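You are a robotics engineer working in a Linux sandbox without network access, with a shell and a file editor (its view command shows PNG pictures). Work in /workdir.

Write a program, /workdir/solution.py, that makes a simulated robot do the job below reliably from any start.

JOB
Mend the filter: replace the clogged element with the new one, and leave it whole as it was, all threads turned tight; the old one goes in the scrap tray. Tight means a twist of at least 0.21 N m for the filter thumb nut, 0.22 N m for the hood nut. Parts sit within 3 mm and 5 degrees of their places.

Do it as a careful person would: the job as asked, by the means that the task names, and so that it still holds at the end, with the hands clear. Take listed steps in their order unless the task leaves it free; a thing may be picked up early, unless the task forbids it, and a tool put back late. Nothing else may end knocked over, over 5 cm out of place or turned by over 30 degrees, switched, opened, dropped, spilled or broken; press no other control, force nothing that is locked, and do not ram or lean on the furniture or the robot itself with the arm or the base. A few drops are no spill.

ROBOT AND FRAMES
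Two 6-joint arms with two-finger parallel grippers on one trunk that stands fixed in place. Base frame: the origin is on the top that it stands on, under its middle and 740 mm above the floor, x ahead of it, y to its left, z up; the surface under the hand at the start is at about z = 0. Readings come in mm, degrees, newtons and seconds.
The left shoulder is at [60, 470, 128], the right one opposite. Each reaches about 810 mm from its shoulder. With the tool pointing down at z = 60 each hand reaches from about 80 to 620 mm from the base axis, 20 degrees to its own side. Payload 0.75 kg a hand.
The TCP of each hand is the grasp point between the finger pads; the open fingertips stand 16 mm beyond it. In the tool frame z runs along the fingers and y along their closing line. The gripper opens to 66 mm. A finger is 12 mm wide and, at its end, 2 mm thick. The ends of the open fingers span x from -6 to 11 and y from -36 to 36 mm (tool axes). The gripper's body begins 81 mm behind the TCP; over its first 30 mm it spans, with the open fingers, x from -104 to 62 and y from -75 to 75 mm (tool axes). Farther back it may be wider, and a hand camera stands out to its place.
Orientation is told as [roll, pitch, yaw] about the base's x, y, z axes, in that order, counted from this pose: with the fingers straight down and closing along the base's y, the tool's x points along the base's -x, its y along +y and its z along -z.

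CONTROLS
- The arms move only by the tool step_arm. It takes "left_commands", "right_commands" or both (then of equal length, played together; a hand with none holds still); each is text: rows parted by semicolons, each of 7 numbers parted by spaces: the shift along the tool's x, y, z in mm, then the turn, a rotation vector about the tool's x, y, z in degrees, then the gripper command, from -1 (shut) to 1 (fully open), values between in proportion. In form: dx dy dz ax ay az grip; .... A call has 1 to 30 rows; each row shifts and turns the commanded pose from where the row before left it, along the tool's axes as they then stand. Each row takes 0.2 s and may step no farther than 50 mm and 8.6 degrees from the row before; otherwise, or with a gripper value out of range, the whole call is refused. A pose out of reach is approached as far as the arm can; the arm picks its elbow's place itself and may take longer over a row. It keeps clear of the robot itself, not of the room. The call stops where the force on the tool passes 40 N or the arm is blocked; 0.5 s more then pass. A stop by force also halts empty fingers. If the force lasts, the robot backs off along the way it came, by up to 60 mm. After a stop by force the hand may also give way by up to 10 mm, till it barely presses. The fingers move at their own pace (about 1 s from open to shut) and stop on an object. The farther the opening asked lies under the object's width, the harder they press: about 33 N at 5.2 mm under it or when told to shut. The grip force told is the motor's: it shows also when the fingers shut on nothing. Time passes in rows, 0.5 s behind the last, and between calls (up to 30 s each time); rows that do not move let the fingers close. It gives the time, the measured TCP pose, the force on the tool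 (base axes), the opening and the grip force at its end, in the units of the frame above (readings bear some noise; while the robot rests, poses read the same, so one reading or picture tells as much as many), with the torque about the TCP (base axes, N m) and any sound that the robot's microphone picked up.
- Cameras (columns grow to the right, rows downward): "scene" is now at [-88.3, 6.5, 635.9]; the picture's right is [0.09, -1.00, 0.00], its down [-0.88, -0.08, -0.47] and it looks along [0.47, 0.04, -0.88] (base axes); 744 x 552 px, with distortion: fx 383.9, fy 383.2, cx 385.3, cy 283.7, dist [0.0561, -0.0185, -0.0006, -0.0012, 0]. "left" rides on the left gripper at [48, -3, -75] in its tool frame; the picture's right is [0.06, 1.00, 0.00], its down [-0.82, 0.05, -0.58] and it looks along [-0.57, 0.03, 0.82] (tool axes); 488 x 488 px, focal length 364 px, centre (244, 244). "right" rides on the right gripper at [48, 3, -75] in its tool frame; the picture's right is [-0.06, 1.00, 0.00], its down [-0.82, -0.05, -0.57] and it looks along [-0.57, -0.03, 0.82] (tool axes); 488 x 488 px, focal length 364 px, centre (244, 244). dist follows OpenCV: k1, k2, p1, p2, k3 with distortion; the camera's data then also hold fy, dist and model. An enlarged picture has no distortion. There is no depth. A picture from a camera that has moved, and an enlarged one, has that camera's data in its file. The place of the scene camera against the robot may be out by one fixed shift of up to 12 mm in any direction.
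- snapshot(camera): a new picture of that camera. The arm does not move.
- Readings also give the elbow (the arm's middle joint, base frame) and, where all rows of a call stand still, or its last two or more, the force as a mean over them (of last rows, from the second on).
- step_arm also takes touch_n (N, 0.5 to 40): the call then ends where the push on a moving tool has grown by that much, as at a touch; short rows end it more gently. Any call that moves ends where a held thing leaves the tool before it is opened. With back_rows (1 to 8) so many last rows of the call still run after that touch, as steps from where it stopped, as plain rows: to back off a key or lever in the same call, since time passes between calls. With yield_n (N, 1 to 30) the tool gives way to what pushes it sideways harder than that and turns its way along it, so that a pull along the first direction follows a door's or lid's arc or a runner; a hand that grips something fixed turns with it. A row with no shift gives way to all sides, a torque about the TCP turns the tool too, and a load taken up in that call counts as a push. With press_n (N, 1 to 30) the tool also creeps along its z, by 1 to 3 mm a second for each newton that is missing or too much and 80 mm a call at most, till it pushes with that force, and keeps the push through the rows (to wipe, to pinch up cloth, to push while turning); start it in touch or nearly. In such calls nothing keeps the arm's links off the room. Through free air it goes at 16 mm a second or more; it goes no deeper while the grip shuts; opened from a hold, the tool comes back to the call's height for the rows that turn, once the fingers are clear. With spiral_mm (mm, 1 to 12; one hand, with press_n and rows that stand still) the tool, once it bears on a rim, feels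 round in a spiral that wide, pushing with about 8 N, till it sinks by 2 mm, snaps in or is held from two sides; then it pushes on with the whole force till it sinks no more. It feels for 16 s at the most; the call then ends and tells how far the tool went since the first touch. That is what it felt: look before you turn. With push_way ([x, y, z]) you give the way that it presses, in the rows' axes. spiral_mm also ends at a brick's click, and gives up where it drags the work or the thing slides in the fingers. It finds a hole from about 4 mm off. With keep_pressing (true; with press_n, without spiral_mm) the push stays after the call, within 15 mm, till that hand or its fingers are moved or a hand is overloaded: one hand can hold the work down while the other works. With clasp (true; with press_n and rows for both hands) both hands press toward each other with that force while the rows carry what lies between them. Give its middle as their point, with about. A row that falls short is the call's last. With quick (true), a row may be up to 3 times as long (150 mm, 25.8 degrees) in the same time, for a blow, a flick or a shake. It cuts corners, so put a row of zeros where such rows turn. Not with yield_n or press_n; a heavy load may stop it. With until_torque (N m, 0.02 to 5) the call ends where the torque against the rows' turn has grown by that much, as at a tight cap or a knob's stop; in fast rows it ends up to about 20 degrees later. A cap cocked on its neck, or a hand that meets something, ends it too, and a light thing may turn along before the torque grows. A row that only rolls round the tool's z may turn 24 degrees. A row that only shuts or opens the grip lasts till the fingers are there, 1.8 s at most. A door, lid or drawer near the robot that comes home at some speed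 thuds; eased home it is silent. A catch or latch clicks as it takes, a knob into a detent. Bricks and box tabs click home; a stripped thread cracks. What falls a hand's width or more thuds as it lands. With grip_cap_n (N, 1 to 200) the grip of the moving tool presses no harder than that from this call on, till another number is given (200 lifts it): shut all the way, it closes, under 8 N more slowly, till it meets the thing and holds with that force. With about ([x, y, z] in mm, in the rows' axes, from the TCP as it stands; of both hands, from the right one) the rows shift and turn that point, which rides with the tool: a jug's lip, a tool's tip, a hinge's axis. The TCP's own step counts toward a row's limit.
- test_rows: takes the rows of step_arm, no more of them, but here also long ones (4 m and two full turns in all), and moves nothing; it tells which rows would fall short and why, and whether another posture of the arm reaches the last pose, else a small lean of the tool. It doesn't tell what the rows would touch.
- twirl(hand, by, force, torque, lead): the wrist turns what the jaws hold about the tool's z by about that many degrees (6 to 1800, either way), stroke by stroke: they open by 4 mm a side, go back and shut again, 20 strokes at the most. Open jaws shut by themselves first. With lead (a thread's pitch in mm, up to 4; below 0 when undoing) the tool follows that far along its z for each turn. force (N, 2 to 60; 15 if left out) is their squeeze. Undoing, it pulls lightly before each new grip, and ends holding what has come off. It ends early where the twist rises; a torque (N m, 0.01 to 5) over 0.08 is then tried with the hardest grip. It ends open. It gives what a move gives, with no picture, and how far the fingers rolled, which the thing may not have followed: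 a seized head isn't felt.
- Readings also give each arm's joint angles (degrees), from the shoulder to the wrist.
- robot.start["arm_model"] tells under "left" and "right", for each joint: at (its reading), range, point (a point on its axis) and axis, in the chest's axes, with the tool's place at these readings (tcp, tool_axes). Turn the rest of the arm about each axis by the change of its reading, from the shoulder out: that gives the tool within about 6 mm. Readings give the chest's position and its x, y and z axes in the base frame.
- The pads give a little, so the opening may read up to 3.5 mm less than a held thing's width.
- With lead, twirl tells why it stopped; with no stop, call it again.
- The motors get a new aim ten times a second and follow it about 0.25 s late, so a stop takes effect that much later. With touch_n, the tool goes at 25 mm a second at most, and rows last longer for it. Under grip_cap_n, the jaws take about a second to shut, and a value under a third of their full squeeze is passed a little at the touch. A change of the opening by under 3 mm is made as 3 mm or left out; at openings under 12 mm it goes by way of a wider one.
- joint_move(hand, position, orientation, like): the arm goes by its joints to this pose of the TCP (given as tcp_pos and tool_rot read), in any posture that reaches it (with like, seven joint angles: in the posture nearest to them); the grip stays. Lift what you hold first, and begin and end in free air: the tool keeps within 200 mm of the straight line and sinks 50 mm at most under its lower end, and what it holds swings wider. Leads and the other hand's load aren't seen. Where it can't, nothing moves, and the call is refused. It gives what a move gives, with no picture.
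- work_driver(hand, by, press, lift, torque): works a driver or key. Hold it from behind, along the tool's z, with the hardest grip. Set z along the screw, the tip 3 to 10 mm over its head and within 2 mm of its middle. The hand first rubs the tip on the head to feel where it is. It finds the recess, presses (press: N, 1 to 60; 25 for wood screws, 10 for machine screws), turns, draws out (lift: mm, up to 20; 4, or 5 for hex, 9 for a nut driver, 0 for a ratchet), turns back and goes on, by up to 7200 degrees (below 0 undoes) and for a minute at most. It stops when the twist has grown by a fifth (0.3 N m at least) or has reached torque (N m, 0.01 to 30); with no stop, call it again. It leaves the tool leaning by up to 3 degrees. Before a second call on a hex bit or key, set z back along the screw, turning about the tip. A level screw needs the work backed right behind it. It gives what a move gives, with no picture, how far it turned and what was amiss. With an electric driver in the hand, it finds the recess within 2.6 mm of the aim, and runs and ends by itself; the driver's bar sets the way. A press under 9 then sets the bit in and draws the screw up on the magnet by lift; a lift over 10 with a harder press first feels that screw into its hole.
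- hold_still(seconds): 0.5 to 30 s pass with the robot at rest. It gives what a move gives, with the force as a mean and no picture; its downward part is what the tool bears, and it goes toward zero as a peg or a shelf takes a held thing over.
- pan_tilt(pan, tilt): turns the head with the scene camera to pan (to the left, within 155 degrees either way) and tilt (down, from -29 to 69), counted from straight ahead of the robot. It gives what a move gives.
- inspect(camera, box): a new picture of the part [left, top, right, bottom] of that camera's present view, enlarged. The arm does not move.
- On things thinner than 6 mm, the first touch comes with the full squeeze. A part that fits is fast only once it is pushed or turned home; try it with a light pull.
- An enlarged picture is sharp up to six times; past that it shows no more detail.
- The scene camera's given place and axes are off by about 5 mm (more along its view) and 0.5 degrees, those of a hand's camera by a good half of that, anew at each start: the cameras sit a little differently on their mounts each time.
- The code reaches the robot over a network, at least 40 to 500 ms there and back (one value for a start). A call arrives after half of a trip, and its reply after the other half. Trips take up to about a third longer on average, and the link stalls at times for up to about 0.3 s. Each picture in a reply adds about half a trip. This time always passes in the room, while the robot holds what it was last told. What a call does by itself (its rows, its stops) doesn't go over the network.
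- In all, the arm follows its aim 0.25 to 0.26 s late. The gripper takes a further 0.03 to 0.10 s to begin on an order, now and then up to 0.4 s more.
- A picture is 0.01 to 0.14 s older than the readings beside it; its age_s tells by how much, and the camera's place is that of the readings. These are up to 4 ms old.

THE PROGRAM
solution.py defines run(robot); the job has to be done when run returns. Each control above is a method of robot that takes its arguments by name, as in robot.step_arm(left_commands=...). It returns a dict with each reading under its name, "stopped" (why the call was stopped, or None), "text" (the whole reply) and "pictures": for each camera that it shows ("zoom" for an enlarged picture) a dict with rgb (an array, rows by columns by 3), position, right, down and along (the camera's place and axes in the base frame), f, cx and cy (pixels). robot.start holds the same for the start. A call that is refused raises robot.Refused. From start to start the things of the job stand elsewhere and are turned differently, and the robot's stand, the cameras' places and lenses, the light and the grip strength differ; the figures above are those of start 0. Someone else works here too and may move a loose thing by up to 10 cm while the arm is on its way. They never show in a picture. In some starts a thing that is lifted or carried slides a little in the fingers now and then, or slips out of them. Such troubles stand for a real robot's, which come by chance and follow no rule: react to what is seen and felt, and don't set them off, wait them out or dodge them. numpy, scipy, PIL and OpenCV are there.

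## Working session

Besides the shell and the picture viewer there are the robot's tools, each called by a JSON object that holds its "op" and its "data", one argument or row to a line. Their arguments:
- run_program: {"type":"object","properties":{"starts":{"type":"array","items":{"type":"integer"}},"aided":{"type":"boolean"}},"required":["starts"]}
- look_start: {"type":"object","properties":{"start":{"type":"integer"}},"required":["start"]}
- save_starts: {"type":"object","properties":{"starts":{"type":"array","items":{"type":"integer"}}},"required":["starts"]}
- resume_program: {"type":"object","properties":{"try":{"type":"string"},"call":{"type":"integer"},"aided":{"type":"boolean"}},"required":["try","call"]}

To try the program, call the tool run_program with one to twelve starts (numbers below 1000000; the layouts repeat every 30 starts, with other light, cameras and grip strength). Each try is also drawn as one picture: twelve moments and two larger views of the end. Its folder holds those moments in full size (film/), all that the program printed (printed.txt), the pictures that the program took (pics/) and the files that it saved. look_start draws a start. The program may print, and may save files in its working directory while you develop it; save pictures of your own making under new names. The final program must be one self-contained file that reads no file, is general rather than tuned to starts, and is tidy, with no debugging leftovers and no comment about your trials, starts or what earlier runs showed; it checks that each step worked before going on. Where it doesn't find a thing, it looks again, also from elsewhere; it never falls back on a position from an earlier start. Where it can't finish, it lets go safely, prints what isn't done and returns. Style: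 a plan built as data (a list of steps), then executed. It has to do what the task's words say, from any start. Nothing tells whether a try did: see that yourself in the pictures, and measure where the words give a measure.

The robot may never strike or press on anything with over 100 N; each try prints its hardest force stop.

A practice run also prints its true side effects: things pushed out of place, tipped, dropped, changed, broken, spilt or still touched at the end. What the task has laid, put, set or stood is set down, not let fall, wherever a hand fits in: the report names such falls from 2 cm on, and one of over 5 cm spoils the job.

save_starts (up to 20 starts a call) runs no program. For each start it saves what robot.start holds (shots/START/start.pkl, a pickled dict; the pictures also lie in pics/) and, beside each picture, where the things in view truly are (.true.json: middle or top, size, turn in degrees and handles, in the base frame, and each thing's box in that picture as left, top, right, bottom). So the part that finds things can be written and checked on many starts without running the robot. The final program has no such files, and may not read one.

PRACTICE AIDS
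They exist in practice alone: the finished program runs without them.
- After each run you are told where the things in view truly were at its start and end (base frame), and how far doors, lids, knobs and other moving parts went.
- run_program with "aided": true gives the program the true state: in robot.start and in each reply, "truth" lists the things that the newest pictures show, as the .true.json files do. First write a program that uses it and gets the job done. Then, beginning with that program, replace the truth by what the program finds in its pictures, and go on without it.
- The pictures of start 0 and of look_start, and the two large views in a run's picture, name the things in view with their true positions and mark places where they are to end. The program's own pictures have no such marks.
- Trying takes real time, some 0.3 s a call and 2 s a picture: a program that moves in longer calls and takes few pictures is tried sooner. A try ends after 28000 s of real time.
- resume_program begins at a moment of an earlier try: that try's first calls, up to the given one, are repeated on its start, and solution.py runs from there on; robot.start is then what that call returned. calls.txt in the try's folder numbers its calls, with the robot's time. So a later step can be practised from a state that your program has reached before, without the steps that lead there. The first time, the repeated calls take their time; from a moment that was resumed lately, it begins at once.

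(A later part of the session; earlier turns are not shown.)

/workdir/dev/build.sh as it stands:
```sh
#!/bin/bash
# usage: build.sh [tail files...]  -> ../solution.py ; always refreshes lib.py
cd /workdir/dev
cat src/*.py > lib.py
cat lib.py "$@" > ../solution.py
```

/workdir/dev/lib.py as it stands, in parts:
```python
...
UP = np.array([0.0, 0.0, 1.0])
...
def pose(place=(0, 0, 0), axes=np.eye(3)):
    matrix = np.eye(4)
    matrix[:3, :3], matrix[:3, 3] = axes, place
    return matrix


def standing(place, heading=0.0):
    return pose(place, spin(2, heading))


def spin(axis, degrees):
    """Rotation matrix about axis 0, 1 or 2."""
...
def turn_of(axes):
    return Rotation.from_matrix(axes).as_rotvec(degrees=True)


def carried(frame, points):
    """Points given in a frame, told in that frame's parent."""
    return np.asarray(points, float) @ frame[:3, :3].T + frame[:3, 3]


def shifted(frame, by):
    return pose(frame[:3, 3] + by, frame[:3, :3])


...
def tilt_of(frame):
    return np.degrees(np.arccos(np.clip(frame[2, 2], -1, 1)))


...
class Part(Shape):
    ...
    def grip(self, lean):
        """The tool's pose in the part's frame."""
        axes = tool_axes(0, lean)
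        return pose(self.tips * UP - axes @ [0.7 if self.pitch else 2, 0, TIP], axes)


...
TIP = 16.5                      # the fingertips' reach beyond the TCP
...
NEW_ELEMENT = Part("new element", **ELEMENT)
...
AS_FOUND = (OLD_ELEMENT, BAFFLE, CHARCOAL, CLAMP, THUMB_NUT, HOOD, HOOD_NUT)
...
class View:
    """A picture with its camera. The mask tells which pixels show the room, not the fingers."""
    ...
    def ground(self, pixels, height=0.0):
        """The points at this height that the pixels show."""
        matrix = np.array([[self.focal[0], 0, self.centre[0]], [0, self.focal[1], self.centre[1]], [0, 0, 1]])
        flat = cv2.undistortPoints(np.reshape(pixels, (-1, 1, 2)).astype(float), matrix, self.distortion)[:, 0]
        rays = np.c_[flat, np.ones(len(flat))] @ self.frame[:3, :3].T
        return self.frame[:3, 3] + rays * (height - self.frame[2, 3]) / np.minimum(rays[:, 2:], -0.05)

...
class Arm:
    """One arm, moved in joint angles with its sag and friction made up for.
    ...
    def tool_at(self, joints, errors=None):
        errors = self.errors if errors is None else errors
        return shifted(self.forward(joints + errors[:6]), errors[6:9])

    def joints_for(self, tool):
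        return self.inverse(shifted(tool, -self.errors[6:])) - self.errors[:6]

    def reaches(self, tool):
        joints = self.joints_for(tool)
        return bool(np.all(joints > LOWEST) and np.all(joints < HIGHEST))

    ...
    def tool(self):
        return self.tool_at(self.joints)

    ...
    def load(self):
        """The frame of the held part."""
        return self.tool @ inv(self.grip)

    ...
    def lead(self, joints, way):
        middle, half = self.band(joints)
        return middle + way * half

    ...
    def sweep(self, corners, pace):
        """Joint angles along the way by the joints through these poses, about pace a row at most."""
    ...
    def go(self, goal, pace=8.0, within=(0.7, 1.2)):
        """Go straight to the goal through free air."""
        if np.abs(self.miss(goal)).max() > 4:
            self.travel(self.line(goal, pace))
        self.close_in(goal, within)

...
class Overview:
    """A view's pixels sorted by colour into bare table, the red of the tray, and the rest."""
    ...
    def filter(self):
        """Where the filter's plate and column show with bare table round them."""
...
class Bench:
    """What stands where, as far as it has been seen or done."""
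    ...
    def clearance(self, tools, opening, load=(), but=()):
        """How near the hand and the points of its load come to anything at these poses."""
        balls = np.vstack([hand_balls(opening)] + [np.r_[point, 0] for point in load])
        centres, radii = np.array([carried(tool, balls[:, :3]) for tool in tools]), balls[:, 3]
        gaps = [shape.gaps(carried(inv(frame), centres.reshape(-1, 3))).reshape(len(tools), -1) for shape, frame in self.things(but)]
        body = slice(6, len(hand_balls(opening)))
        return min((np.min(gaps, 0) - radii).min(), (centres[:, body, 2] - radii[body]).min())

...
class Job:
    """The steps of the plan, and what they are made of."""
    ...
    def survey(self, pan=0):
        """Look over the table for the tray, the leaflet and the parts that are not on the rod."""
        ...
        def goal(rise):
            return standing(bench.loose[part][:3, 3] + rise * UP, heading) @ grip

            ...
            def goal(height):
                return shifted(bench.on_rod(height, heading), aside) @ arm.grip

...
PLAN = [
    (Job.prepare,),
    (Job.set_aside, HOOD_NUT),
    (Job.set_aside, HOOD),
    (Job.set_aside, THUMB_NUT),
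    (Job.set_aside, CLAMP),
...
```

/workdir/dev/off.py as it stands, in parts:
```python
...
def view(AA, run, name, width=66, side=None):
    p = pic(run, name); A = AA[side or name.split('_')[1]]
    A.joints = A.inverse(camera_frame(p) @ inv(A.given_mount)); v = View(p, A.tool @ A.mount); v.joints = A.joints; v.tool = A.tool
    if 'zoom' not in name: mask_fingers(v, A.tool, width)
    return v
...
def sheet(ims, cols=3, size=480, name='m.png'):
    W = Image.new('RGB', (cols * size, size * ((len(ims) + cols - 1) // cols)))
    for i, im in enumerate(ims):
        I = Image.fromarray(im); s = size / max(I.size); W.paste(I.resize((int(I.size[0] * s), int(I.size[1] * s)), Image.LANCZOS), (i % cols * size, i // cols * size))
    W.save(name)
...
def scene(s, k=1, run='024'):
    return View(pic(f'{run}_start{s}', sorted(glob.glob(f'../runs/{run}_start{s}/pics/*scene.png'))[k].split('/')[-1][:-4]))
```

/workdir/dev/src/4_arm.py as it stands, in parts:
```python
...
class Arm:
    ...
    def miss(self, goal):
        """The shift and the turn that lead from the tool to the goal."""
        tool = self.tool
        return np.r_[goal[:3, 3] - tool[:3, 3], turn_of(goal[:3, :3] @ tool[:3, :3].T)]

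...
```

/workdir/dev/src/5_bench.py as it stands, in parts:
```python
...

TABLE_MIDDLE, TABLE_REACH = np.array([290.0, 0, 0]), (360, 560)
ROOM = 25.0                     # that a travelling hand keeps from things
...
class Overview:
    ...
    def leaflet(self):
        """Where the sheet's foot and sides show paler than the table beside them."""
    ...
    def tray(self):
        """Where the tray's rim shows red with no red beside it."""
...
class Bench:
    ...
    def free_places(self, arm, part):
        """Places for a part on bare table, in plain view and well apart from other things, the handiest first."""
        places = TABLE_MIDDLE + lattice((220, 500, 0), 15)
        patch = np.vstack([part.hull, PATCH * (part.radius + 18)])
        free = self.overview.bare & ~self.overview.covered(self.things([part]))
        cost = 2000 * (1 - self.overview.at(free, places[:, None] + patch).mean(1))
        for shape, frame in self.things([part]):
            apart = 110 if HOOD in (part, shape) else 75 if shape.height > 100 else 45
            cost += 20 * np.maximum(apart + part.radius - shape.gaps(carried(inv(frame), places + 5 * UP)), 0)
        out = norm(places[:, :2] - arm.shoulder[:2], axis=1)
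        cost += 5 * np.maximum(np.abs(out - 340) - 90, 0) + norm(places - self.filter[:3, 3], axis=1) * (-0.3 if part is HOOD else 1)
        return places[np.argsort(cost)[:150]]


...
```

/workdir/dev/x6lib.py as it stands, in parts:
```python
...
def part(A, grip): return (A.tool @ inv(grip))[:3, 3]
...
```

```bash
cd /workdir/dev && cat > kin.py <<'EOF'
"""kinematic dry run of the plan over all layouts"""
from off import *
import lib, time, sys
class Rb:
    start = pickle.load(open('../shots/0/start.pkl', 'rb'))
def truth(s):
    T = {}
    for f in glob.glob(f'../shots/{s}/pics/*.true.json'):
        d = json.load(open(f)); d = d if isinstance(d, list) else d.get('things', d)
        for t in d:
            if 'centre' in t: T[t['name']] = t
    return T
def play(self, rows, **o):
    self.joints = self.aim - self.lead(self.aim, self.way); self.joints = self.aim - self.lead(self.joints, self.way); self.n += len(rows)
    self.width = self.opening if self.opening else self.job.part.width - 1
    self.stopped = None
    return not ('until_torque' in o and o['until_torque'] == 0.1)
def close_in(self, goal, within=0):
    assert self.reaches(goal), ('unreachable', self.side, goal[:3, 3], self.joints_for(goal))
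    self.joints = self.joints_for(goal); self.aim = self.joints + self.lead(self.joints, self.way)
def feel(self, goal, lag=5, start=None):
    if goal[2, 3] > self.tool[2, 3]: return self.held is not None
    self.go(shifted(goal, 16 * UP)); return True
Arm.play, Arm.close_in, Arm.feel, Arm.learn = play, close_in, feel, lambda s, m: None
Arm.look = lambda s: None
Job.sight_filter = lambda *a: True
Job.sight_part = Job.sight_load = lambda *a: None
Job.draw_up = lambda *a: 1
Job.find_filter = Job.survey = lambda *a: None
lib.camera_on_tool = lambda p, g, w: (g, 1)
class P: picture = None
Arm.look = lambda s: P
take, setd = Job.take, Job.set_down
def take2(self, part, *d):
    self.part = part; a = take(self, part, *d); self.log.append(f"{part.name.split()[-2][:4]}{part.name.split()[-1][0]}:{a.side[0]}{tilt_of(a.tool@np.diag([1,-1,-1,1])):.0f}"); return a
def setd2(self, arm, place, *k):
    setd(self, arm, place, *k); self.log[-1] += f"({place[0]:.0f},{place[1]:.0f})"
Job.take, Job.set_down = take2, setd2
route = Bench.route
def route2(self, arm, goal):
    c = route(self, arm, goal); load = carried(inv(arm.grip), arm.held.hull) if arm.held else ()
    g = self.clearance([arm.tool_at(q) for q in arm.sweep(c, 8)], arm.width, load); self.worst = min(getattr(self, 'worst', 99), g); return c
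Bench.route = route2
def make(s):
    T = truth(s); T.update(pickle.load(open(f'../runs/024_start{s+30}/truth.pkl', 'rb')) if glob.glob(f'../runs/024_start{s+30}') else {})
    J = Job(Rb); J.log = []; b = J.bench
    for a in J.arms: a.job = J; a.n = 0
    b.filter = pose((*T['hood nut']['centre'][:2], 0)); b.loose[NEW_ELEMENT] = pose((*T['new element']['centre'][:2], 0))
    t = T.get('scrap tray', {'centre': (250, 220), 'yaw': 90}); b.tray = standing((*t['centre'][:2], 0), t['yaw'])
    t = T.get('filter leaflet')
    if t: b.leaflet = standing((*(np.array(t['centre'][:2]) - 96 * spin(2, t['yaw'] + 90)[:2, 0]), 0), t['yaw'] + 90)
    O = Overview(scene(40)); px = np.argwhere(np.ones(O.bare.shape))[:, ::-1]; g = O.view.ground(px).reshape(*O.bare.shape, 3)
    O.bare = (g[..., 0] > -50) & (g[..., 0] < 720) & (abs(g[..., 1]) < 700); b.overview = O
    return J
if __name__ == '__main__':
  for s in map(int, sys.argv[1:]) if sys.argv[1:] else range(30):
    try: J = make(s)
    except KeyError as e: print(s, 'no truth', e); continue
    t0 = time.time(); F, N = J.bench.filter[:2, 3], J.bench.loose[NEW_ELEMENT][:2, 3]
    try:
        for f, *a in PLAN: f(J, *a)
    except (Trouble, AssertionError) as e: J.log.append(f'FAIL {f.__name__} {e}')
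    print(s, F, N, ' '.join(J.log[:9] + J.log[-2:]), f'gap {J.bench.worst:.0f} rows {sum(a.n for a in J.arms)} {time.time()-t0:.0f}s')
EOF
python3 kin.py
```

```text
0 [270.   0.] [ 269. -170.] hoodn:r0(125,-75) filth:r20(485,-495) thumn:r0(185,-165) clamd:r0(365,-165) charc:r0(95,-165) baffd:r0(320,-255) cloge:r28(167,188) newe:r28 baffd:r0 filth:r20 hoodn:r0 gap 12 rows 2808 2s
1 [ 270. -150.] [ 296. -308.] hoodn:r0(125,-150) filth:r20(455,-495) thumn:r0(125,-60) clamd:r0(80,-225) charc:r0(305,-405) baffd:r0(200,-315) cloge:l35(250,220) newe:r28 baffd:r0 filth:r20 hoodn:r0 gap 12 rows 2860 3s
2 [270. -50.] [376.  14.] hoodn:r0(275,-210) filth:r20(485,-495) thumn:r0(125,-60) clamd:r0(125,-150) charc:r0(185,-225) baffd:r0(365,-225) cloge:r28(147,75) newe:l28 baffd:r0 filth:r20 hoodn:r0 gap 12 rows 2760 3s
3 [220.   0.] [ 164. -207.] hoodn:r0(80,-165) filth:r20(395,-495) thumn:r0(230,-150) clamd:r0(80,-255) charc:r0(185,-300) baffd:r0(260,-420) cloge:l28(227,161) newe:r28 baffd:r0 filth:r20 hoodn:r0 gap 13 rows 2948 3s
4 [270. -50.] [ 357. -164.] hoodn:r0(275,-210) filth:r20(320,-495) thumn:r0(125,-60) clamd:r0(125,-150) charc:r0(185,-225) baffd:r0(335,-285) cloge:r28(141,169) newe:r28 baffd:r0 filth:r20 hoodn:r0 gap 12 rows 2736 2s
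5 [270. -50.] [ 261. -258.] hoodn:r0(125,-75) filth:r20(485,-495) thumn:r0(335,-210) clamd:r0(185,-210) charc:r0(110,-165) baffd:r0(410,-255) cloge:l28(257,208) newe:r28 baffd:r0 filth:r20 hoodn:r0 gap 11 rows 2756 2s
6 [220.   0.] [ 130. -123.] hoodn:r0(215,-165) filth:r20(485,-495) thumn:r0(305,-165) clamd:r0(155,-225) charc:r0(260,-240) baffd:r0(380,-210) cloge:l28(291,161) newe:r28 baffd:r0 filth:r20 hoodn:r0 gap 13 rows 2832 2s
7 [170. -50.] [ 123. -226.] hoodn:r0(215,-210) filth:r20(485,-495) thumn:r0(230,-285) clamd:r0(320,-270) charc:r0(290,-360) baffd:r0(410,-300) cloge:l28(250,220) newe:r28 baffd:r0 filth:r20 hoodn:r0 gap 12 rows 2802 2s
8 [270. -50.] [ 475. -133.] hoodn:r0(275,-210) filth:r20(485,-495) thumn:r0(125,-60) clamd:r0(125,-150) charc:r0(185,-225) baffd:r0(365,-225) cloge:r35(285,178) newe:r28 baffd:r0 filth:r20 hoodn:r0 gap 12 rows 2730 2s
9 [220.   0.] [ 121. -171.] hoodn:r0(215,-165) filth:r20(485,-495) thumn:r0(290,-195) clamd:r0(215,-255) charc:r0(290,-300) baffd:r0(320,-435) cloge:l28(240,219) newe:r28 baffd:r0 filth:r20 hoodn:r0 gap 11 rows 2922 3s
10 [270. -50.] [ 296. -173.] hoodn:r0(125,-75) filth:r20(485,-495) thumn:r0(215,-210) clamd:r0(125,-165) charc:r0(395,-225) baffd:r0(290,-270) cloge:r35(336,160) newe:r28 baffd:r0 filth:r20 hoodn:r0 gap 11 rows 2738 2s
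11 [270. -50.] [ 104. -137.] hoodn:r0(275,-210) filth:r20(290,-375) thumn:r0(185,-210) clamd:r0(80,-225) charc:r0(125,-45) baffd:r0(470,-480) cloge:l28(329,183) newe:r28 baffd:r0 filth:r20 hoodn:r0 gap 12 rows 2756 2s
12 [270.   0.] [127.  39.] hoodn:r0(275,-165) filth:r20(485,-495) thumn:r0(125,-60) clamd:r0(185,-165) charc:r0(95,-150) baffd:r0(350,-225) cloge:l28(310,245) newe:r28 baffd:r0 filth:r20 hoodn:r0 gap 12 rows 2842 2s
13 [270.  50.] [184. 143.] hoodn:l0(125,75) filth:l20(365,495) thumn:l0(95,150) clamd:l0(125,225) charc:l0(350,330) baffd:l0(125,-60) cloge:l28(239,273) newe:l28 baffd:l0 filth:l20 hoodn:l0 gap 11 rows 2752 3s
14 [ 270. -100.] [ 363. -256.] hoodn:r0(125,-135) filth:r20(335,-495) thumn:r0(275,-255) clamd:r0(125,-225) charc:r0(200,-285) baffd:r0(290,-330) cloge:l28(250,220) newe:r28 baffd:r0 filth:r20 hoodn:r0 gap 11 rows 2758 2s
15 [ 270. -100.] [ 327. -244.] hoodn:r0(125,-135) filth:r20(320,-495) thumn:r0(230,-255) clamd:r0(125,-225) charc:r0(275,-330) baffd:r0(380,-330) cloge:l28(250,220) newe:r28 baffd:r0 filth:r20 hoodn:r0 gap 11 rows 2758 2s
16 [ 170. -100.] [ 181. -257.] hoodn:r0(320,-435) filth:r20(485,-495) thumn:r0(95,-255) clamd:r0(230,-345) charc:r0(260,-495) baffd:r0(140,75) cloge:l28(250,220) newe:r28 baffd:r0 filth:r20 hoodn:r0 gap 12 rows 2966 2s
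17 [170. -50.] [ 177. -243.] hoodn:r0(95,-210) filth:r20(410,-495) thumn:r0(260,-210) clamd:r0(230,-315) charc:r0(260,-405) baffd:r0(320,15) cloge:l28(250,220) newe:r28 baffd:r0 filth:r20 hoodn:r0 gap 12 rows 2872 2s
18 [170. -50.] [ 184. -177.] hoodn:r0(95,-210) filth:r20(320,-495) thumn:r0(200,-270) clamd:r0(125,-285) charc:r0(215,-345) baffd:r0(485,-495) cloge:r28(194,191) newe:r28 baffd:r0 filth:r20 hoodn:r0 gap 12 rows 2920 3s
19 [220.   0.] [ 170. -128.] hoodn:r0(260,-165) filth:r20(485,-495) thumn:r0(80,-135) clamd:r0(200,-225) charc:r0(110,-225) baffd:r0(335,-225) cloge:r28(151,161) newe:r28 baffd:r0 filth:r20 hoodn:r0 gap 11 rows 2844 2s
20 [170.   0.] [ 201. -153.] hoodn:r0(110,-165) filth:r20(485,-495) thumn:r0(320,-135) clamd:r0(275,-210) charc:r0(155,-240) baffd:r0(245,-300) cloge:l28(75,251) newe:r28 baffd:r0 filth:r20 hoodn:r0 gap 11 rows 2870 2s
21 [ 270. -100.] [ 148. -297.] hoodn:r0(125,-135) filth:r20(485,-495) thumn:r0(275,-255) clamd:r0(80,-210) charc:r0(290,-345) baffd:r0(305,-450) cloge:l28(250,220) newe:r28 baffd:r0 filth:r20 hoodn:r0 gap 10 rows 2794 2s
22 [170.   0.] [ 215. -162.] hoodn:r0(125,-165) filth:r20(485,-495) thumn:r0(170,-240) clamd:r0(290,-225) charc:r0(245,-300) baffd:r0(335,-345) cloge:l28(66,225) newe:r28 baffd:r0 filth:r20 hoodn:r0 gap 11 rows 2858 2s
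23 [ 270. -100.] [ 189. -320.] hoodn:r0(125,-135) filth:r20(320,-495) thumn:r0(275,-255) clamd:r0(125,-225) charc:r0(290,-330) baffd:r0(125,-45) cloge:l28(250,220) newe:r28 baffd:r0 filth:r20 hoodn:r0 gap 11 rows 2796 2s
24 [ 270. -100.] [ 320. -257.] hoodn:r0(125,-135) filth:r20(365,-495) thumn:r0(230,-255) clamd:r0(125,-225) charc:r0(275,-345) baffd:r0(410,-315) cloge:l28(250,220) newe:r28 baffd:r0 filth:r20 hoodn:r0 gap 11 rows 2766 2s
25 [ 220. -100.] [  76. -226.] hoodn:r0(215,-270) filth:r20(305,-405) thumn:r0(80,-135) clamd:r0(365,-225) charc:r0(485,-495) baffd:r0(380,-60) cloge:l28(250,220) newe:r28 baffd:r0 filth:r20 hoodn:r0 gap 12 rows 2818 2s
26 [220. -50.] [ 110. -205.] hoodn:r0(215,-210) filth:r20(320,-495) thumn:r0(80,-120) clamd:r0(230,-300) charc:r0(485,-495) baffd:r0(155,-285) cloge:l28(346,173) newe:r28 baffd:r0 filth:r20 hoodn:r0 gap 12 rows 2862 3s
27 [270.  50.] [ 230. -144.] hoodn:l0(305,210) filth:l20(485,495) thumn:l0(125,60) clamd:l0(395,225) charc:l0(275,300) baffd:l0(365,330) cloge:l28(160,256) newe:l28 baffd:l0 filth:l20 hoodn:l0 gap 12 rows 2780 2s
28 [270.   0.] [ 284. -148.] hoodn:r0(125,-75) filth:r20(485,-495) thumn:r0(200,-165) clamd:r0(110,-165) charc:r0(245,-240) baffd:r0(320,-300) cloge:r28(209,165) newe:r28 baffd:r0 filth:r20 hoodn:r0 gap 12 rows 2908 2s
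29 [270.  50.] [177. -83.] hoodn:l0(125,75) filth:l20(485,495) thumn:l0(125,165) clamd:l0(395,210) charc:l0(395,300) baffd:l0(140,255) cloge:l28(268,298) newe:l28 baffd:l0 filth:l20 hoodn:l0 gap 12 rows 2764 2s
```

```bash
cd /workdir/dev && sed -i 's/lattice((220, 500, 0), 15)/lattice((220, 600, 0), 15)/; s/np.array(\[290.0, 0, 0\]), (360, 560)/np.array([290.0, 0, 0]), (360, 700)/' src/5_bench.py && cat > spy.py <<'EOF'


# ================= DEBUG HELPERS =================
import pickle, time, traceback, sys, os
from PIL import Image
np.set_printoptions(precision=1, suppress=True, linewidth=220)
LOG = open("log.txt", "w", buffering=1)
class Spy:
    def __init__(s, robot):
        s.r = robot; s.start = robot.start; s.Refused = robot.Refused; s.log = []; s.truth = {}; s.base = 0; s.last = robot.start; s.fresh = set()
        s.note(robot.start)
    def note(s, rep):
        if rep.get("pictures"):
            s.fresh = set()
            for t in rep.get("truth", []) or []:
                if "centre" in t:
                    o = s.truth.get(t["name"]); j = getattr(s, "job", None)
                    held = j and any(a.held and a.held.name == t["name"] for a in j.arms)
                    if o and not held and t["name"] != getattr(s, "busy", None) and (norm(np.subtract(o["centre"], t["centre"])) > 4 or abs(o.get("tilt", 0) - t.get("tilt", 0)) > 5):
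                        say("    !! MOVED", t["name"], o["centre"], "->", t["centre"], "tilt", t.get("tilt"))
                    s.truth[t["name"]] = t; s.fresh.add(t["name"])
    def __getattr__(s, name):
        if name in ("job", "busy"): raise AttributeError(name)
        f = getattr(s.r, name)
        def call(**k):
            rep = f(**k); s.log.append((name, k, {a: b for a, b in rep.items() if a not in ("pictures", "truth")})); s.note(rep)
            if "clock" in rep: s.last = rep
            if rep.get("stopped") and "until_torque" not in k: say("    stopped:", rep["stopped"])
            for line in rep.get("text", "").split("\n"):
                if "sound" in line.lower() or "heard" in line.lower(): say("    ", line[:150])
            return rep
        return call
SPY = [None]
def say(*a):
    r = SPY[0]; print(f"[{len(r.log) + r.base}]" if r else "", *a, file=LOG)
def tr(name):
    r = SPY[0]; t = r.truth.get(name)
    if not t: return ""
    return f"{'' if name in r.fresh else 'old '}true {t['centre'][:2]} z{t['foot_top_z'][0]} tilt {t.get('tilt')} yaw {t.get('yaw')}"
def hook(cls, name, after):
    f = getattr(cls, name)
    def g(*a, **k):
        out = f(*a, **k); after(out, *a, **k); return out
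    g.__name__ = name; setattr(cls, name, g)
SHARES = []
_locate = locate
def locate(*a, **k):
    out = _locate(*a, **k); SHARES.append(round(float(out[1]), 2)); return out
def shares():
    s = list(SHARES); SHARES.clear(); return s
_cal = Arm.calibrate
def _calibrate(arm, *a, **k):
    t = arm.tool; s = _cal(arm, *a, **k); say(f"  cal {arm.side} {s:.2f}", (arm.tool - t)[:3, 3], arm.errors); return s
Arm.calibrate = _calibrate
def _grip(arm):
    g = arm.grip; n = min(arm.held.leans + (0, 20), key=lambda l: norm(turn_of(arm.held.grip(l)[:3, :3] @ g[:3, :3].T))); d = arm.held.grip(n) @ inv(g)
    return f"slid {carried(g, [2, 0, TIP]) - carried(arm.held.grip(n), [2, 0, TIP])} {turn_of(d[:3, :3])}"
hook(Job, "sight_load", lambda o, j, arm: say("  load", shares(), _grip(arm), f"w {arm.width} at", arm.load[:3, 3], tr(arm.held.name)))
hook(Job, "sight_part", lambda o, j, arm, part, *a: say("  part", shares(), j.bench.loose[part][:3, 3], tr(part.name)))
hook(Job, "grasp", lambda o, j, arm, part, goal: say(f"  grasp {arm.side} w {arm.width} miss", arm.miss(goal)[:3]))
hook(Job, "draw_up", lambda o, j, arm, *a: say(f"  draw_up {o:.2f} of", a, f"q6 {arm.joints[5]:.0f}"))
hook(Job, "find_filter", lambda o, j: say("  filter", shares(), j.bench.filter[:3, 3], j.camera_error, tr("hood nut")))
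hook(Job, "survey", lambda o, j, *a: (shares(), say("  survey", {p.name: (f[:3, 3].round().tolist(), round(tilt_of(f))) for p, f in j.bench.loose.items()}, "tray", j.bench.tray is not None and j.bench.tray[:2, 3], "leaflet", j.bench.leaflet is not None and j.bench.leaflet[:2, 3])))
hook(Arm, "feel", lambda o, arm, goal, *a, **k: say(f"  feel {bool(o)} F {arm.force} tw {arm.twist:.2f}", "load" if arm.held else "tool", (arm.load if arm.held else arm.tool)[:3, 3]))
_cot = camera_on_tool
def camera_on_tool(*a):
    o = _cot(*a); say(f"  mount {o[1]:.2f}", (o[0] - a[1])[:3, 3]); return o
def checkpoint(job, k):
    r = job.robot; ov = job.bench.overview
    state = dict(job=dict((a, b) for a, b in job.__dict__.items() if a not in ("robot", "arms", "bench")), arms=[{a: b for a, b in arm.__dict__.items() if a != "robot"} for arm in job.arms],
                 bench={a: b for a, b in job.bench.__dict__.items() if a != "overview"}, truth=r.truth, call=len(r.log) + r.base, step=k)
    def enc(x):
        if isinstance(x, Part): return ("PART", x.name)
        if isinstance(x, dict): return {enc(a): enc(b) for a, b in x.items()}
        if isinstance(x, list): return [enc(a) for a in x]
        return x
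    if ov is not None:
        state["ov"] = f"ov{id(ov)}.pkl"
        if not os.path.exists(state["ov"]): pickle.dump((ov.view.picture, ov.view.frame), open(state["ov"], "wb"))
    pickle.dump(enc(state), open(f"ck{state['call']}.pkl", "wb"))
def restore(job, folder, call):
    names = {p.name: p for p in (*AS_FOUND, NEW_ELEMENT)}
    def dec(x):
        if isinstance(x, tuple) and len(x) == 2 and isinstance(x[0], str) and x[0] == "PART": return names[x[1]]
        if isinstance(x, dict): return {dec(a): dec(b) for a, b in x.items()}
        if isinstance(x, list): return [dec(a) for a in x]
        return x
    st = dec(pickle.load(open(f"{folder}/ck{call}.pkl", "rb")))
    job.__dict__.update(st["job"]); job.bench.__dict__.update(st["bench"]); job.robot.truth = st["truth"]; job.robot.base = st["call"]
    for arm, d in zip(job.arms, st["arms"]): arm.__dict__.update(d)
    if "ov" in st: job.bench.overview = Overview(View(*pickle.load(open(f"{folder}/{st['ov']}", "rb"))))
    return st["step"]
EOF
cat > t1.py <<'EOF'
def run(robot):
    robot = SPY[0] = Spy(robot); job = robot.job = Job(robot)
    try:
        for k, (step, *args) in enumerate(PLAN):
            checkpoint(job, k); robot.busy = args[0].name if args else None
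            say("==", step.__name__, robot.busy, "t", robot.last["clock"])
            step(job, *args)
            if k == 7:
                robot.busy = None
                for sh, p, f in job.survey():
                    if sh > 0.3: say("     ", round(sh, 2), p.name, f[:2, 3])
        print("DONE", len(robot.log), robot.last["clock"])
    except Exception as e:
        say(traceback.format_exc()[-700:], shares()); print("FAIL", k, len(robot.log), repr(e)); checkpoint(job, k)
        robot.hold_still(seconds=3)
        for c in ("left", "right", "scene"): robot.snapshot(camera=c)
        say(tr(robot.busy))
    pickle.dump(robot.log, open("log.pkl", "wb"))
EOF
./build.sh spy.py t1.py
```

```text
(no output)
```

{"op": "run_program", "data": {
  "starts": [0,1],
  "aided": true
}}

```text
start 0: the program ran to its end; ended at 713 s after 325 calls; force stops 0; side effects: none; picture: runs/025_start0/film.png
truly, at the start (base frame, mm): new element middle [269.0, -170.0, 23.0], turned -55.0 degrees; baffle disc middle [270.0, 0.0, 78.0], turned -90.0 degrees; charcoal cartridge middle [270.0, 0.0, 92.0], turned -90.0 degrees; filter hood middle [270.0, 0.0, 85.0], turned -90.0 degrees; hood nut middle [270.0, 0.0, 160.0], turned -90.0 degrees; clogged element middle [270.0, 0.0, 51.0], turned -90.0 degrees; scrap tray top [167.0, 188.0, 4.0], turned -63.0 degrees; scrap tray middle [167.0, 188.0, 15.0], turned -63.0 degrees; filter leaflet middle [611.0, -2.0, 133.0], turned -93.0 degrees
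truly, at the end (base frame, mm): new element middle [269.0, -170.0, 23.0], turned -55.0 degrees; baffle disc middle [276.0, 340.0, 5.0], turned -54.0 degrees; charcoal cartridge middle [351.0, 282.0, 10.0], turned -57.0 degrees; clamp disc middle [274.0, 233.0, 5.0], turned 30.0 degrees; filter hood middle [470.0, 566.0, 65.0], turned -8.0 degrees; filter thumb nut middle [379.0, 192.0, 7.0], turned 59.0 degrees; hood nut middle [306.0, 161.0, 10.0], turned 146.0 degrees; clogged element middle [163.0, 181.0, 27.0], turned -92.0 degrees; scrap tray top [167.0, 185.0, 4.0], turned -63.0 degrees
FAIL 8 321 Trouble('the new element is not to be seen')

start 1: the program ran to its end; ended at 679 s after 316 calls; force stops 0; side effects: none; picture: runs/025_start1/film.png
truly, at the start (base frame, mm): new element middle [296.0, -308.0, 23.0], turned -168.0 degrees; baffle disc middle [270.0, -150.0, 78.0], turned -90.0 degrees; charcoal cartridge middle [270.0, -150.0, 92.0], turned -90.0 degrees; filter hood middle [270.0, -150.0, 85.0], turned -90.0 degrees; hood nut middle [270.0, -150.0, 160.0], turned -90.0 degrees; clogged element middle [270.0, -150.0, 51.0], turned -90.0 degrees; scrap tray top [180.0, 65.0, 4.0], turned -116.0 degrees; filter leaflet middle [516.0, -135.0, 133.0], turned -108.0 degrees
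truly, at the end (base frame, mm): new element middle [296.0, -308.0, 23.0], turned -168.0 degrees; baffle disc middle [205.0, -315.0, 5.0], turned -124.0 degrees; charcoal cartridge middle [399.0, -422.0, 10.0], turned -131.0 degrees; clamp disc middle [308.0, -408.0, 5.0], turned -82.0 degrees; filter hood middle [427.0, -604.0, 65.0], turned -163.0 degrees; filter thumb nut middle [129.0, -230.0, 7.0], turned 31.0 degrees; hood nut middle [117.0, -151.0, 10.0], turned 103.0 degrees; clogged element middle [183.0, 61.0, 27.0], turned -70.0 degrees; scrap tray top [180.0, 66.0, 4.0], turned -116.0 degrees; filter leaflet middle [516.0, -135.0, 133.0], turned -108.0 degrees; scrap tray middle [180.0, 66.0, 15.0], turned -116.0 degrees
FAIL 8 312 Trouble('the new element is not where it was')
```

```bash
cd /workdir/runs && cut -c1-210 025_start0/log.txt | grep -v "feel True\|grasp" ; echo; tail -n 42 025_start1/log.txt | cut -c1-250
```

```text
[0] == prepare None t 0.0
[3]   mount 1.00 [0.8 1.4 1.2]
[6]   mount 1.00 [ 2.5 -1.5 -4.4]
[8]   filter [0.8] [268.1   2.6  -0. ] [ 0.   0.  -0.1] true [270.0, 0.0] z150.0 tilt 0 yaw -90.0
[11]   survey {'new element': ([268.0, -168.0, -0.0], 0)} tray [163.2 188.9] leaflet [514.    6.3]
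[14]   cal right 0.81 [-2.8  3.5  0.2] [ 0.2 -0.1  0.  -1.3 -1.8 -0.8 -7.  -0.8 -3. ]
[17]   cal right 0.76 [-0.3 -0.1  3.7] [ 0.8 -1.2  0.6 -1.8 -1.   0.1 -2.3  4.  -4.4]
[20]   cal right 0.77 [ 1.5  0.5 -0.4] [ 0.8 -1.   0.7 -1.8 -1.2  0.2 -1.1  3.9 -2.9]
[23]   cal right 0.76 [-2.   0.8 -1. ] [ 1.  -0.6  0.5 -1.9 -1.3  0.4 -2.3  3.  -1.8]
[29]   cal left 0.66 [ 2.  11.2 -3.3] [-0.1  0.1  0.2  1.1  1.3  0.4  5.8  7.2  0.6]
[32]   cal left 0.72 [0.1 1.3 3.6] [-0.3 -0.9  0.3  1.1  2.6  0.3  6.9  2.  -2.8]
[35]   cal left 0.68 [-1.9 -0.4 -1.1] [ 0.1 -0.6  0.2  0.9  2.5  0.8  7.8  3.6 -2. ]
[38]   cal left 0.75 [2.6 0.7 0.2] [ 0.  -0.2 -0.1  1.   2.4  0.8  9.2  5.5  0.2]
[38] == set_aside hood nut t 85.2
[41]   cal left 0.81 [ 0.2 -0.   0.6] [-0.  -0.3  0.   1.   2.5  0.8  9.3  4.8  0.4]
[101]   feel False F [-8.2 21.6 -8.7] tw 0.02 tool [268.7   3.3 191.2]
[103]   load [0.84] slid [-2.  -0.1 -1.5] [-0.2  0.5  0. ] w 34.7 at [270.2   5.8 170.8] true [270.0, 1.0] z170.0 tilt 1 yaw -126.0
[107]   load [0.91] slid [-2.  -0.1 -1.6] [-0.2  0.4  0. ] w 34.7 at [306.9 166.5  56.5] true [307.0, 163.0] z55.0 tilt 0 yaw 146.0
[115]   part [0.77] [306.4 164.2   0.2] true [306.0, 161.0] z0.0 tilt 0 yaw 146.0
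[115] == set_aside filter hood t 249.8
[119]   cal left 0.75 [-0.2  0.1 -0.1] [-0.  -0.3  0.1  1.   2.4  0.8  9.2  4.9  0.4]
[126]   load [0.77] slid [-0.4 -0.1 -0.4] [-0.1  1.1  0. ] w 26.9 at [266.8   4.8 173. ] true [269.0, 1.0] z172.0 tilt 0 yaw -89.0
[130]   load [0.66] slid [-0.4 -0.1 -0.5] [-0.1  1.1  0. ] w 26.9 at [468.  571.7  54.4] true [466.0, 571.0] z53.0 tilt 0 yaw -9.0
[139]   part [0.78] [473.1 567.5   1.3] true [470.0, 566.0] z0.0 tilt 0 yaw -8.0
[139] == set_aside filter thumb nut t 304.8
[142]   cal left 0.80 [ 0.2 -0.2 -0.3] [-0.  -0.3  0.1  1.1  2.4  0.8  9.2  4.7  0.6]
[198]   feel False F [-0.8 -1.  -8.3] tw 0.03 tool [268.8   4.3 153. ]
[201]   load [0.85] slid [-2.  -0.1  0.9] [-0.1  0.   0. ] w 26.0 at [269.9   7.2 171.6] true [269.0, 1.0] z172.0 tilt 1 yaw 161.0
[205]   load [0.98] slid [-1.9 -0.1  2.2] [-0.1  1.3  0. ] w 26.0 at [382.  196.5  55.6] true [381.0, 194.0] z56.0 tilt 1 yaw 59.0
[213]   part [0.87] [379.6 194.3  -0.3] true [379.0, 192.0] z0.0 tilt 0 yaw 59.0
[213] == set_aside clamp disc t 479.8
[217]   cal left 0.82 [-0.   0.1  0.1] [-0.1 -0.3  0.1  1.1  2.4  0.8  9.1  4.6  0.8]
[225]   load [0.67] slid [-0.8 -0.1 -1. ] [ 0.  0. -0.] w 38.6 at [267.2   3.  175.4] true [269.0, 0.0] z174.0 tilt 1 yaw -90.0
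[229]   load [0.66] slid [-2.7 -0.2  1.8] [-0.  -1.4 -0. ] w 38.6 at [276.3 242.8  51.4] true [274.0, 236.0] z54.0 tilt 1 yaw 30.0
[237]   part [0.64] [275.8 238.1  -0.5] true [274.0, 233.0] z0.0 tilt 0 yaw 30.0
[237] == set_aside charcoal cartridge t 530.6
[241]   cal left 0.81 [ 0.4 -0.1  0. ] [-0.1 -0.2  0.1  1.1  2.4  0.8  9.4  4.5  0.9]
[246]   load [0.86] slid [-1.6 -0.1 -1.7] [-0.   1.1  0. ] w 44.6 at [267.8   1.1 174.8] true [269.0, -1.0] z175.0 tilt 0 yaw -90.0
[250]   load [0.94] slid [-1.6 -0.1 -1.7] [-0.2  1.3  0. ] w 44.4 at [348.7 285.5  54.3] true [349.0, 283.0] z53.0 tilt 1 yaw -56.0
[258]   part [0.91] [350.9 284.4  -0.4] true [351.0, 282.0] z0.0 tilt 0 yaw -57.0
[258] == set_aside baffle disc t 579.5
[262]   cal left 0.84 [-0.1 -0.5 -0.1] [-0.1 -0.2  0.2  1.2  2.4  0.8  9.4  3.9  1.1]
[268]   load [0.89] slid [-0.8 -0.   0.4] [-0.4 -0.7 -0. ] w 52.4 at [267.4   2.2 172.6] true [269.0, 0.0] z172.0 tilt 1 yaw -90.0
[272]   load [0.89] slid [-0.8 -0.1  0.3] [-0.4 -0.7 -0. ] w 52.4 at [272.4 345.9  54.4] true [273.0, 344.0] z54.0 tilt 1 yaw -54.0
[280]   part [0.95] [275.2 342.3  -0.1] true [276.0, 340.0] z0.0 tilt 0 yaw -54.0
[280] == scrap clogged element t 631.2
[283]   cal left 0.75 [-0.2 -0.2  0. ] [-0.1 -0.2  0.1  1.1  2.4  0.7  8.7  3.6  1. ]
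[296]   load [0.73] slid [-1.9  0.1 -3.6] [-0.2 -0.4 -0. ] w 48.3 at [268.8   1.8 174.6] true [271.0, -1.0] z174.0 tilt 0 yaw -89.0
[300]   load [0.69] slid [-1.8  0.1 -3.7] [-0.2 -0.4 -0. ] w 48.3 at [163.1 192.4  55.9] true [164.0, 188.0] z55.0 tilt 1 yaw -93.0
[310]   part [0.71] [162.2 185.3   4.1] true [163.0, 181.0] z4.0 tilt 0 yaw -92.0
[321]   survey {'charcoal cartridge': ([348.0, 285.0, -0.0], 0), 'baffle disc': ([273.0, 343.0, -0.0], 0), 'hood nut': ([303.0, 164.0, -0.0], 0), 'filter thumb nut': ([377.0, 195.0, -0.0], 0), 'clogged element'
[321]       0.65 filter hood [464.8 567.7]
[321]       0.78 filter thumb nut [376.6 194.7]
[321]       0.99 charcoal cartridge [348.  284.7]
[321]       0.36 clamp disc [306.6 164.9]
[321]       0.84 hood nut [303.2 163.7]
[321]       0.72 clogged element [ 268.  -167.6]
[321]       0.32 baffle disc [ 291.2 -178. ]
[321]       0.37 clamp disc [ 293.5 -172.4]
[321]       0.34 filter thumb nut [ 287.  -177.3]
[321]       0.72 new element [ 268.  -167.6]
[321]       0.93 baffle disc [272.7 343.1]
[321]       0.67 clamp disc [271.4 235.6]
[321] == put_on new element t 700.7
[321] Traceback (most recent call last):
  File "solution.py", line 1435, in run
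    step(job, *args)
    ~~~~^^^^^^^^^^^^
  File "solution.py", line 1271, in put_on
    arm = self.take(part, None)
  File "solution.py", line 1174, in take
    source = self.whereabouts(part)
  File "solution.py", line 1107, in whereabouts
    raise Trouble(f"the {part.name} is not to be seen")
<run_path>.Trouble: the new element is not to be seen
 []
[325] true [269.0, -170.0] z0.0 tilt 0 yaw -55.0

[271]   feel True F [-3.9 -2.4 31.7] tw 0.05 load [ 200.5 -312.6   -0.5]
[275]   part [0.96] [ 200.9 -313.7    0.6] true [205.0, -315.0] z0.0 tilt 0 yaw -124.0
[275] == scrap clogged element t 602.7
[279]   cal right 0.86 [ 0.1 -0.4 -0.6] [ 0.5  0.1  0.1 -1.   1.2 -2.1  0.3  1.5  0.3]
[284]   grasp right w 48.7 miss [0.5 0.3 1.6]
[287]   load [0.8] slid [-0.9 -0.  -2.7] [ 0.2 -0.9  0. ] w 48.7 at [ 266.9 -148.8  175.2] true [271.0, -150.0] z173.0 tilt 1 yaw -90.0
[290]   load [0.8] slid [-1.  -0.  -2.7] [ 0.2 -0.8  0. ] w 48.7 at [172.9  61.6  56.3] true [180.0, 60.0] z52.0 tilt 1 yaw -69.0
[293]   feel True F [ 0.   4.2 12.1] tw 0.07 load [174.7  64.5   7.7]
[297]   part [0.87] [175.5  63.2   6.9] true [183.0, 61.0] z4.0 tilt 0 yaw -70.0
[309]   survey {'baffle disc': ([205.0, -316.0, -0.0], 0), 'hood nut': ([116.0, -152.0, -0.0], 0), 'filter thumb nut': ([129.0, -231.0, -0.0], 0), 'charcoal cartridge': ([399.0, -419.0, -0.0], 0), 'filter hood': ([430.0, -599.0, -0.0], 0), 'clogged e
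[309]       0.63 filter hood [ 430.1 -599.4]
[309]       0.77 charcoal cartridge [ 398.8 -419.3]
[309]       0.57 clogged element [ 293.3 -304.8]
[309]       0.35 clamp disc [ 315.3 -330.3]
[309]       0.41 filter thumb nut [ 314.9 -320.9]
[309]       0.57 new element [ 293.3 -304.8]
[309]       0.55 clamp disc [ 308.3 -406. ]
[309]       0.31 clogged element [ 187.6 -297.1]
[309]       0.89 baffle disc [ 204.8 -315.5]
[309]       0.31 new element [ 187.6 -297.1]
[309]       0.81 filter thumb nut [ 129. -231.]
[309]       0.41 clamp disc [ 117.8 -152.4]
[309]       0.84 hood nut [ 116.  -152.2]
[309] == put_on new element t 661.1
[312] in run
    step(job, *args)
    ~~~~^^^^^^^^^^^^
  File "solution.py", line 1271, in put_on
    arm = self.take(part, None)
  File "solution.py", line 1182, in take
    (self.take_off if source is None else self.pick_up)(choice[0], part, choice[1])
    ~~~~~~~~~~~~~~~~~~~~~~~~~~~~~~~~~~~~~~~~~~~~~~~~~~~^^^^^^^^^^^^^^^^^^^^^^^^^^^^
  File "solution.py", line 1161, in pick_up
    self.sight_part(arm, part, 18)
    ~~~~~~~~~~~~~~~^^^^^^^^^^^^^^^
  File "solution.py", line 1379, in g
    out = f(*a, **k); after(out, *a, **k); return out
  File "solution.py", line 1063, in sight_part
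    raise Trouble(f"the {part.name} is not where it was")
<run_path>.Trouble: the new element is not where it was
 [0.05]
[316] true [296.0, -308.0] z0.0 tilt 0 yaw -168.0
```

```bash
cd /workdir/dev && ls ../runs/025_start0/pics/*.png | tail -n 16 | xargs -n1 basename | tr '\n' ' '; python3 - <<'EOF'
from off import *
fs=sorted(glob.glob('../runs/025_start0/pics/*zoom.png'))[1:]+sorted(glob.glob('../runs/025_start0/pics/*scene.png'))[-2:-1]+sorted(glob.glob('../runs/025_start0/pics/*left.png'))[-4:-1]
sheet([np.array(Image.open(f).convert('RGB')) for f in fs],cols=4,size=380)
EOF
```

```text
325_left.png 328_left.png 342_left.png 346_left.png 356_left.png 361_scene.png 362_zoom.png 363_zoom.png 364_zoom.png 365_zoom.png 366_zoom.png 367_zoom.png 368_zoom.png 370_left.png 371_right.png 372_scene.png 
```

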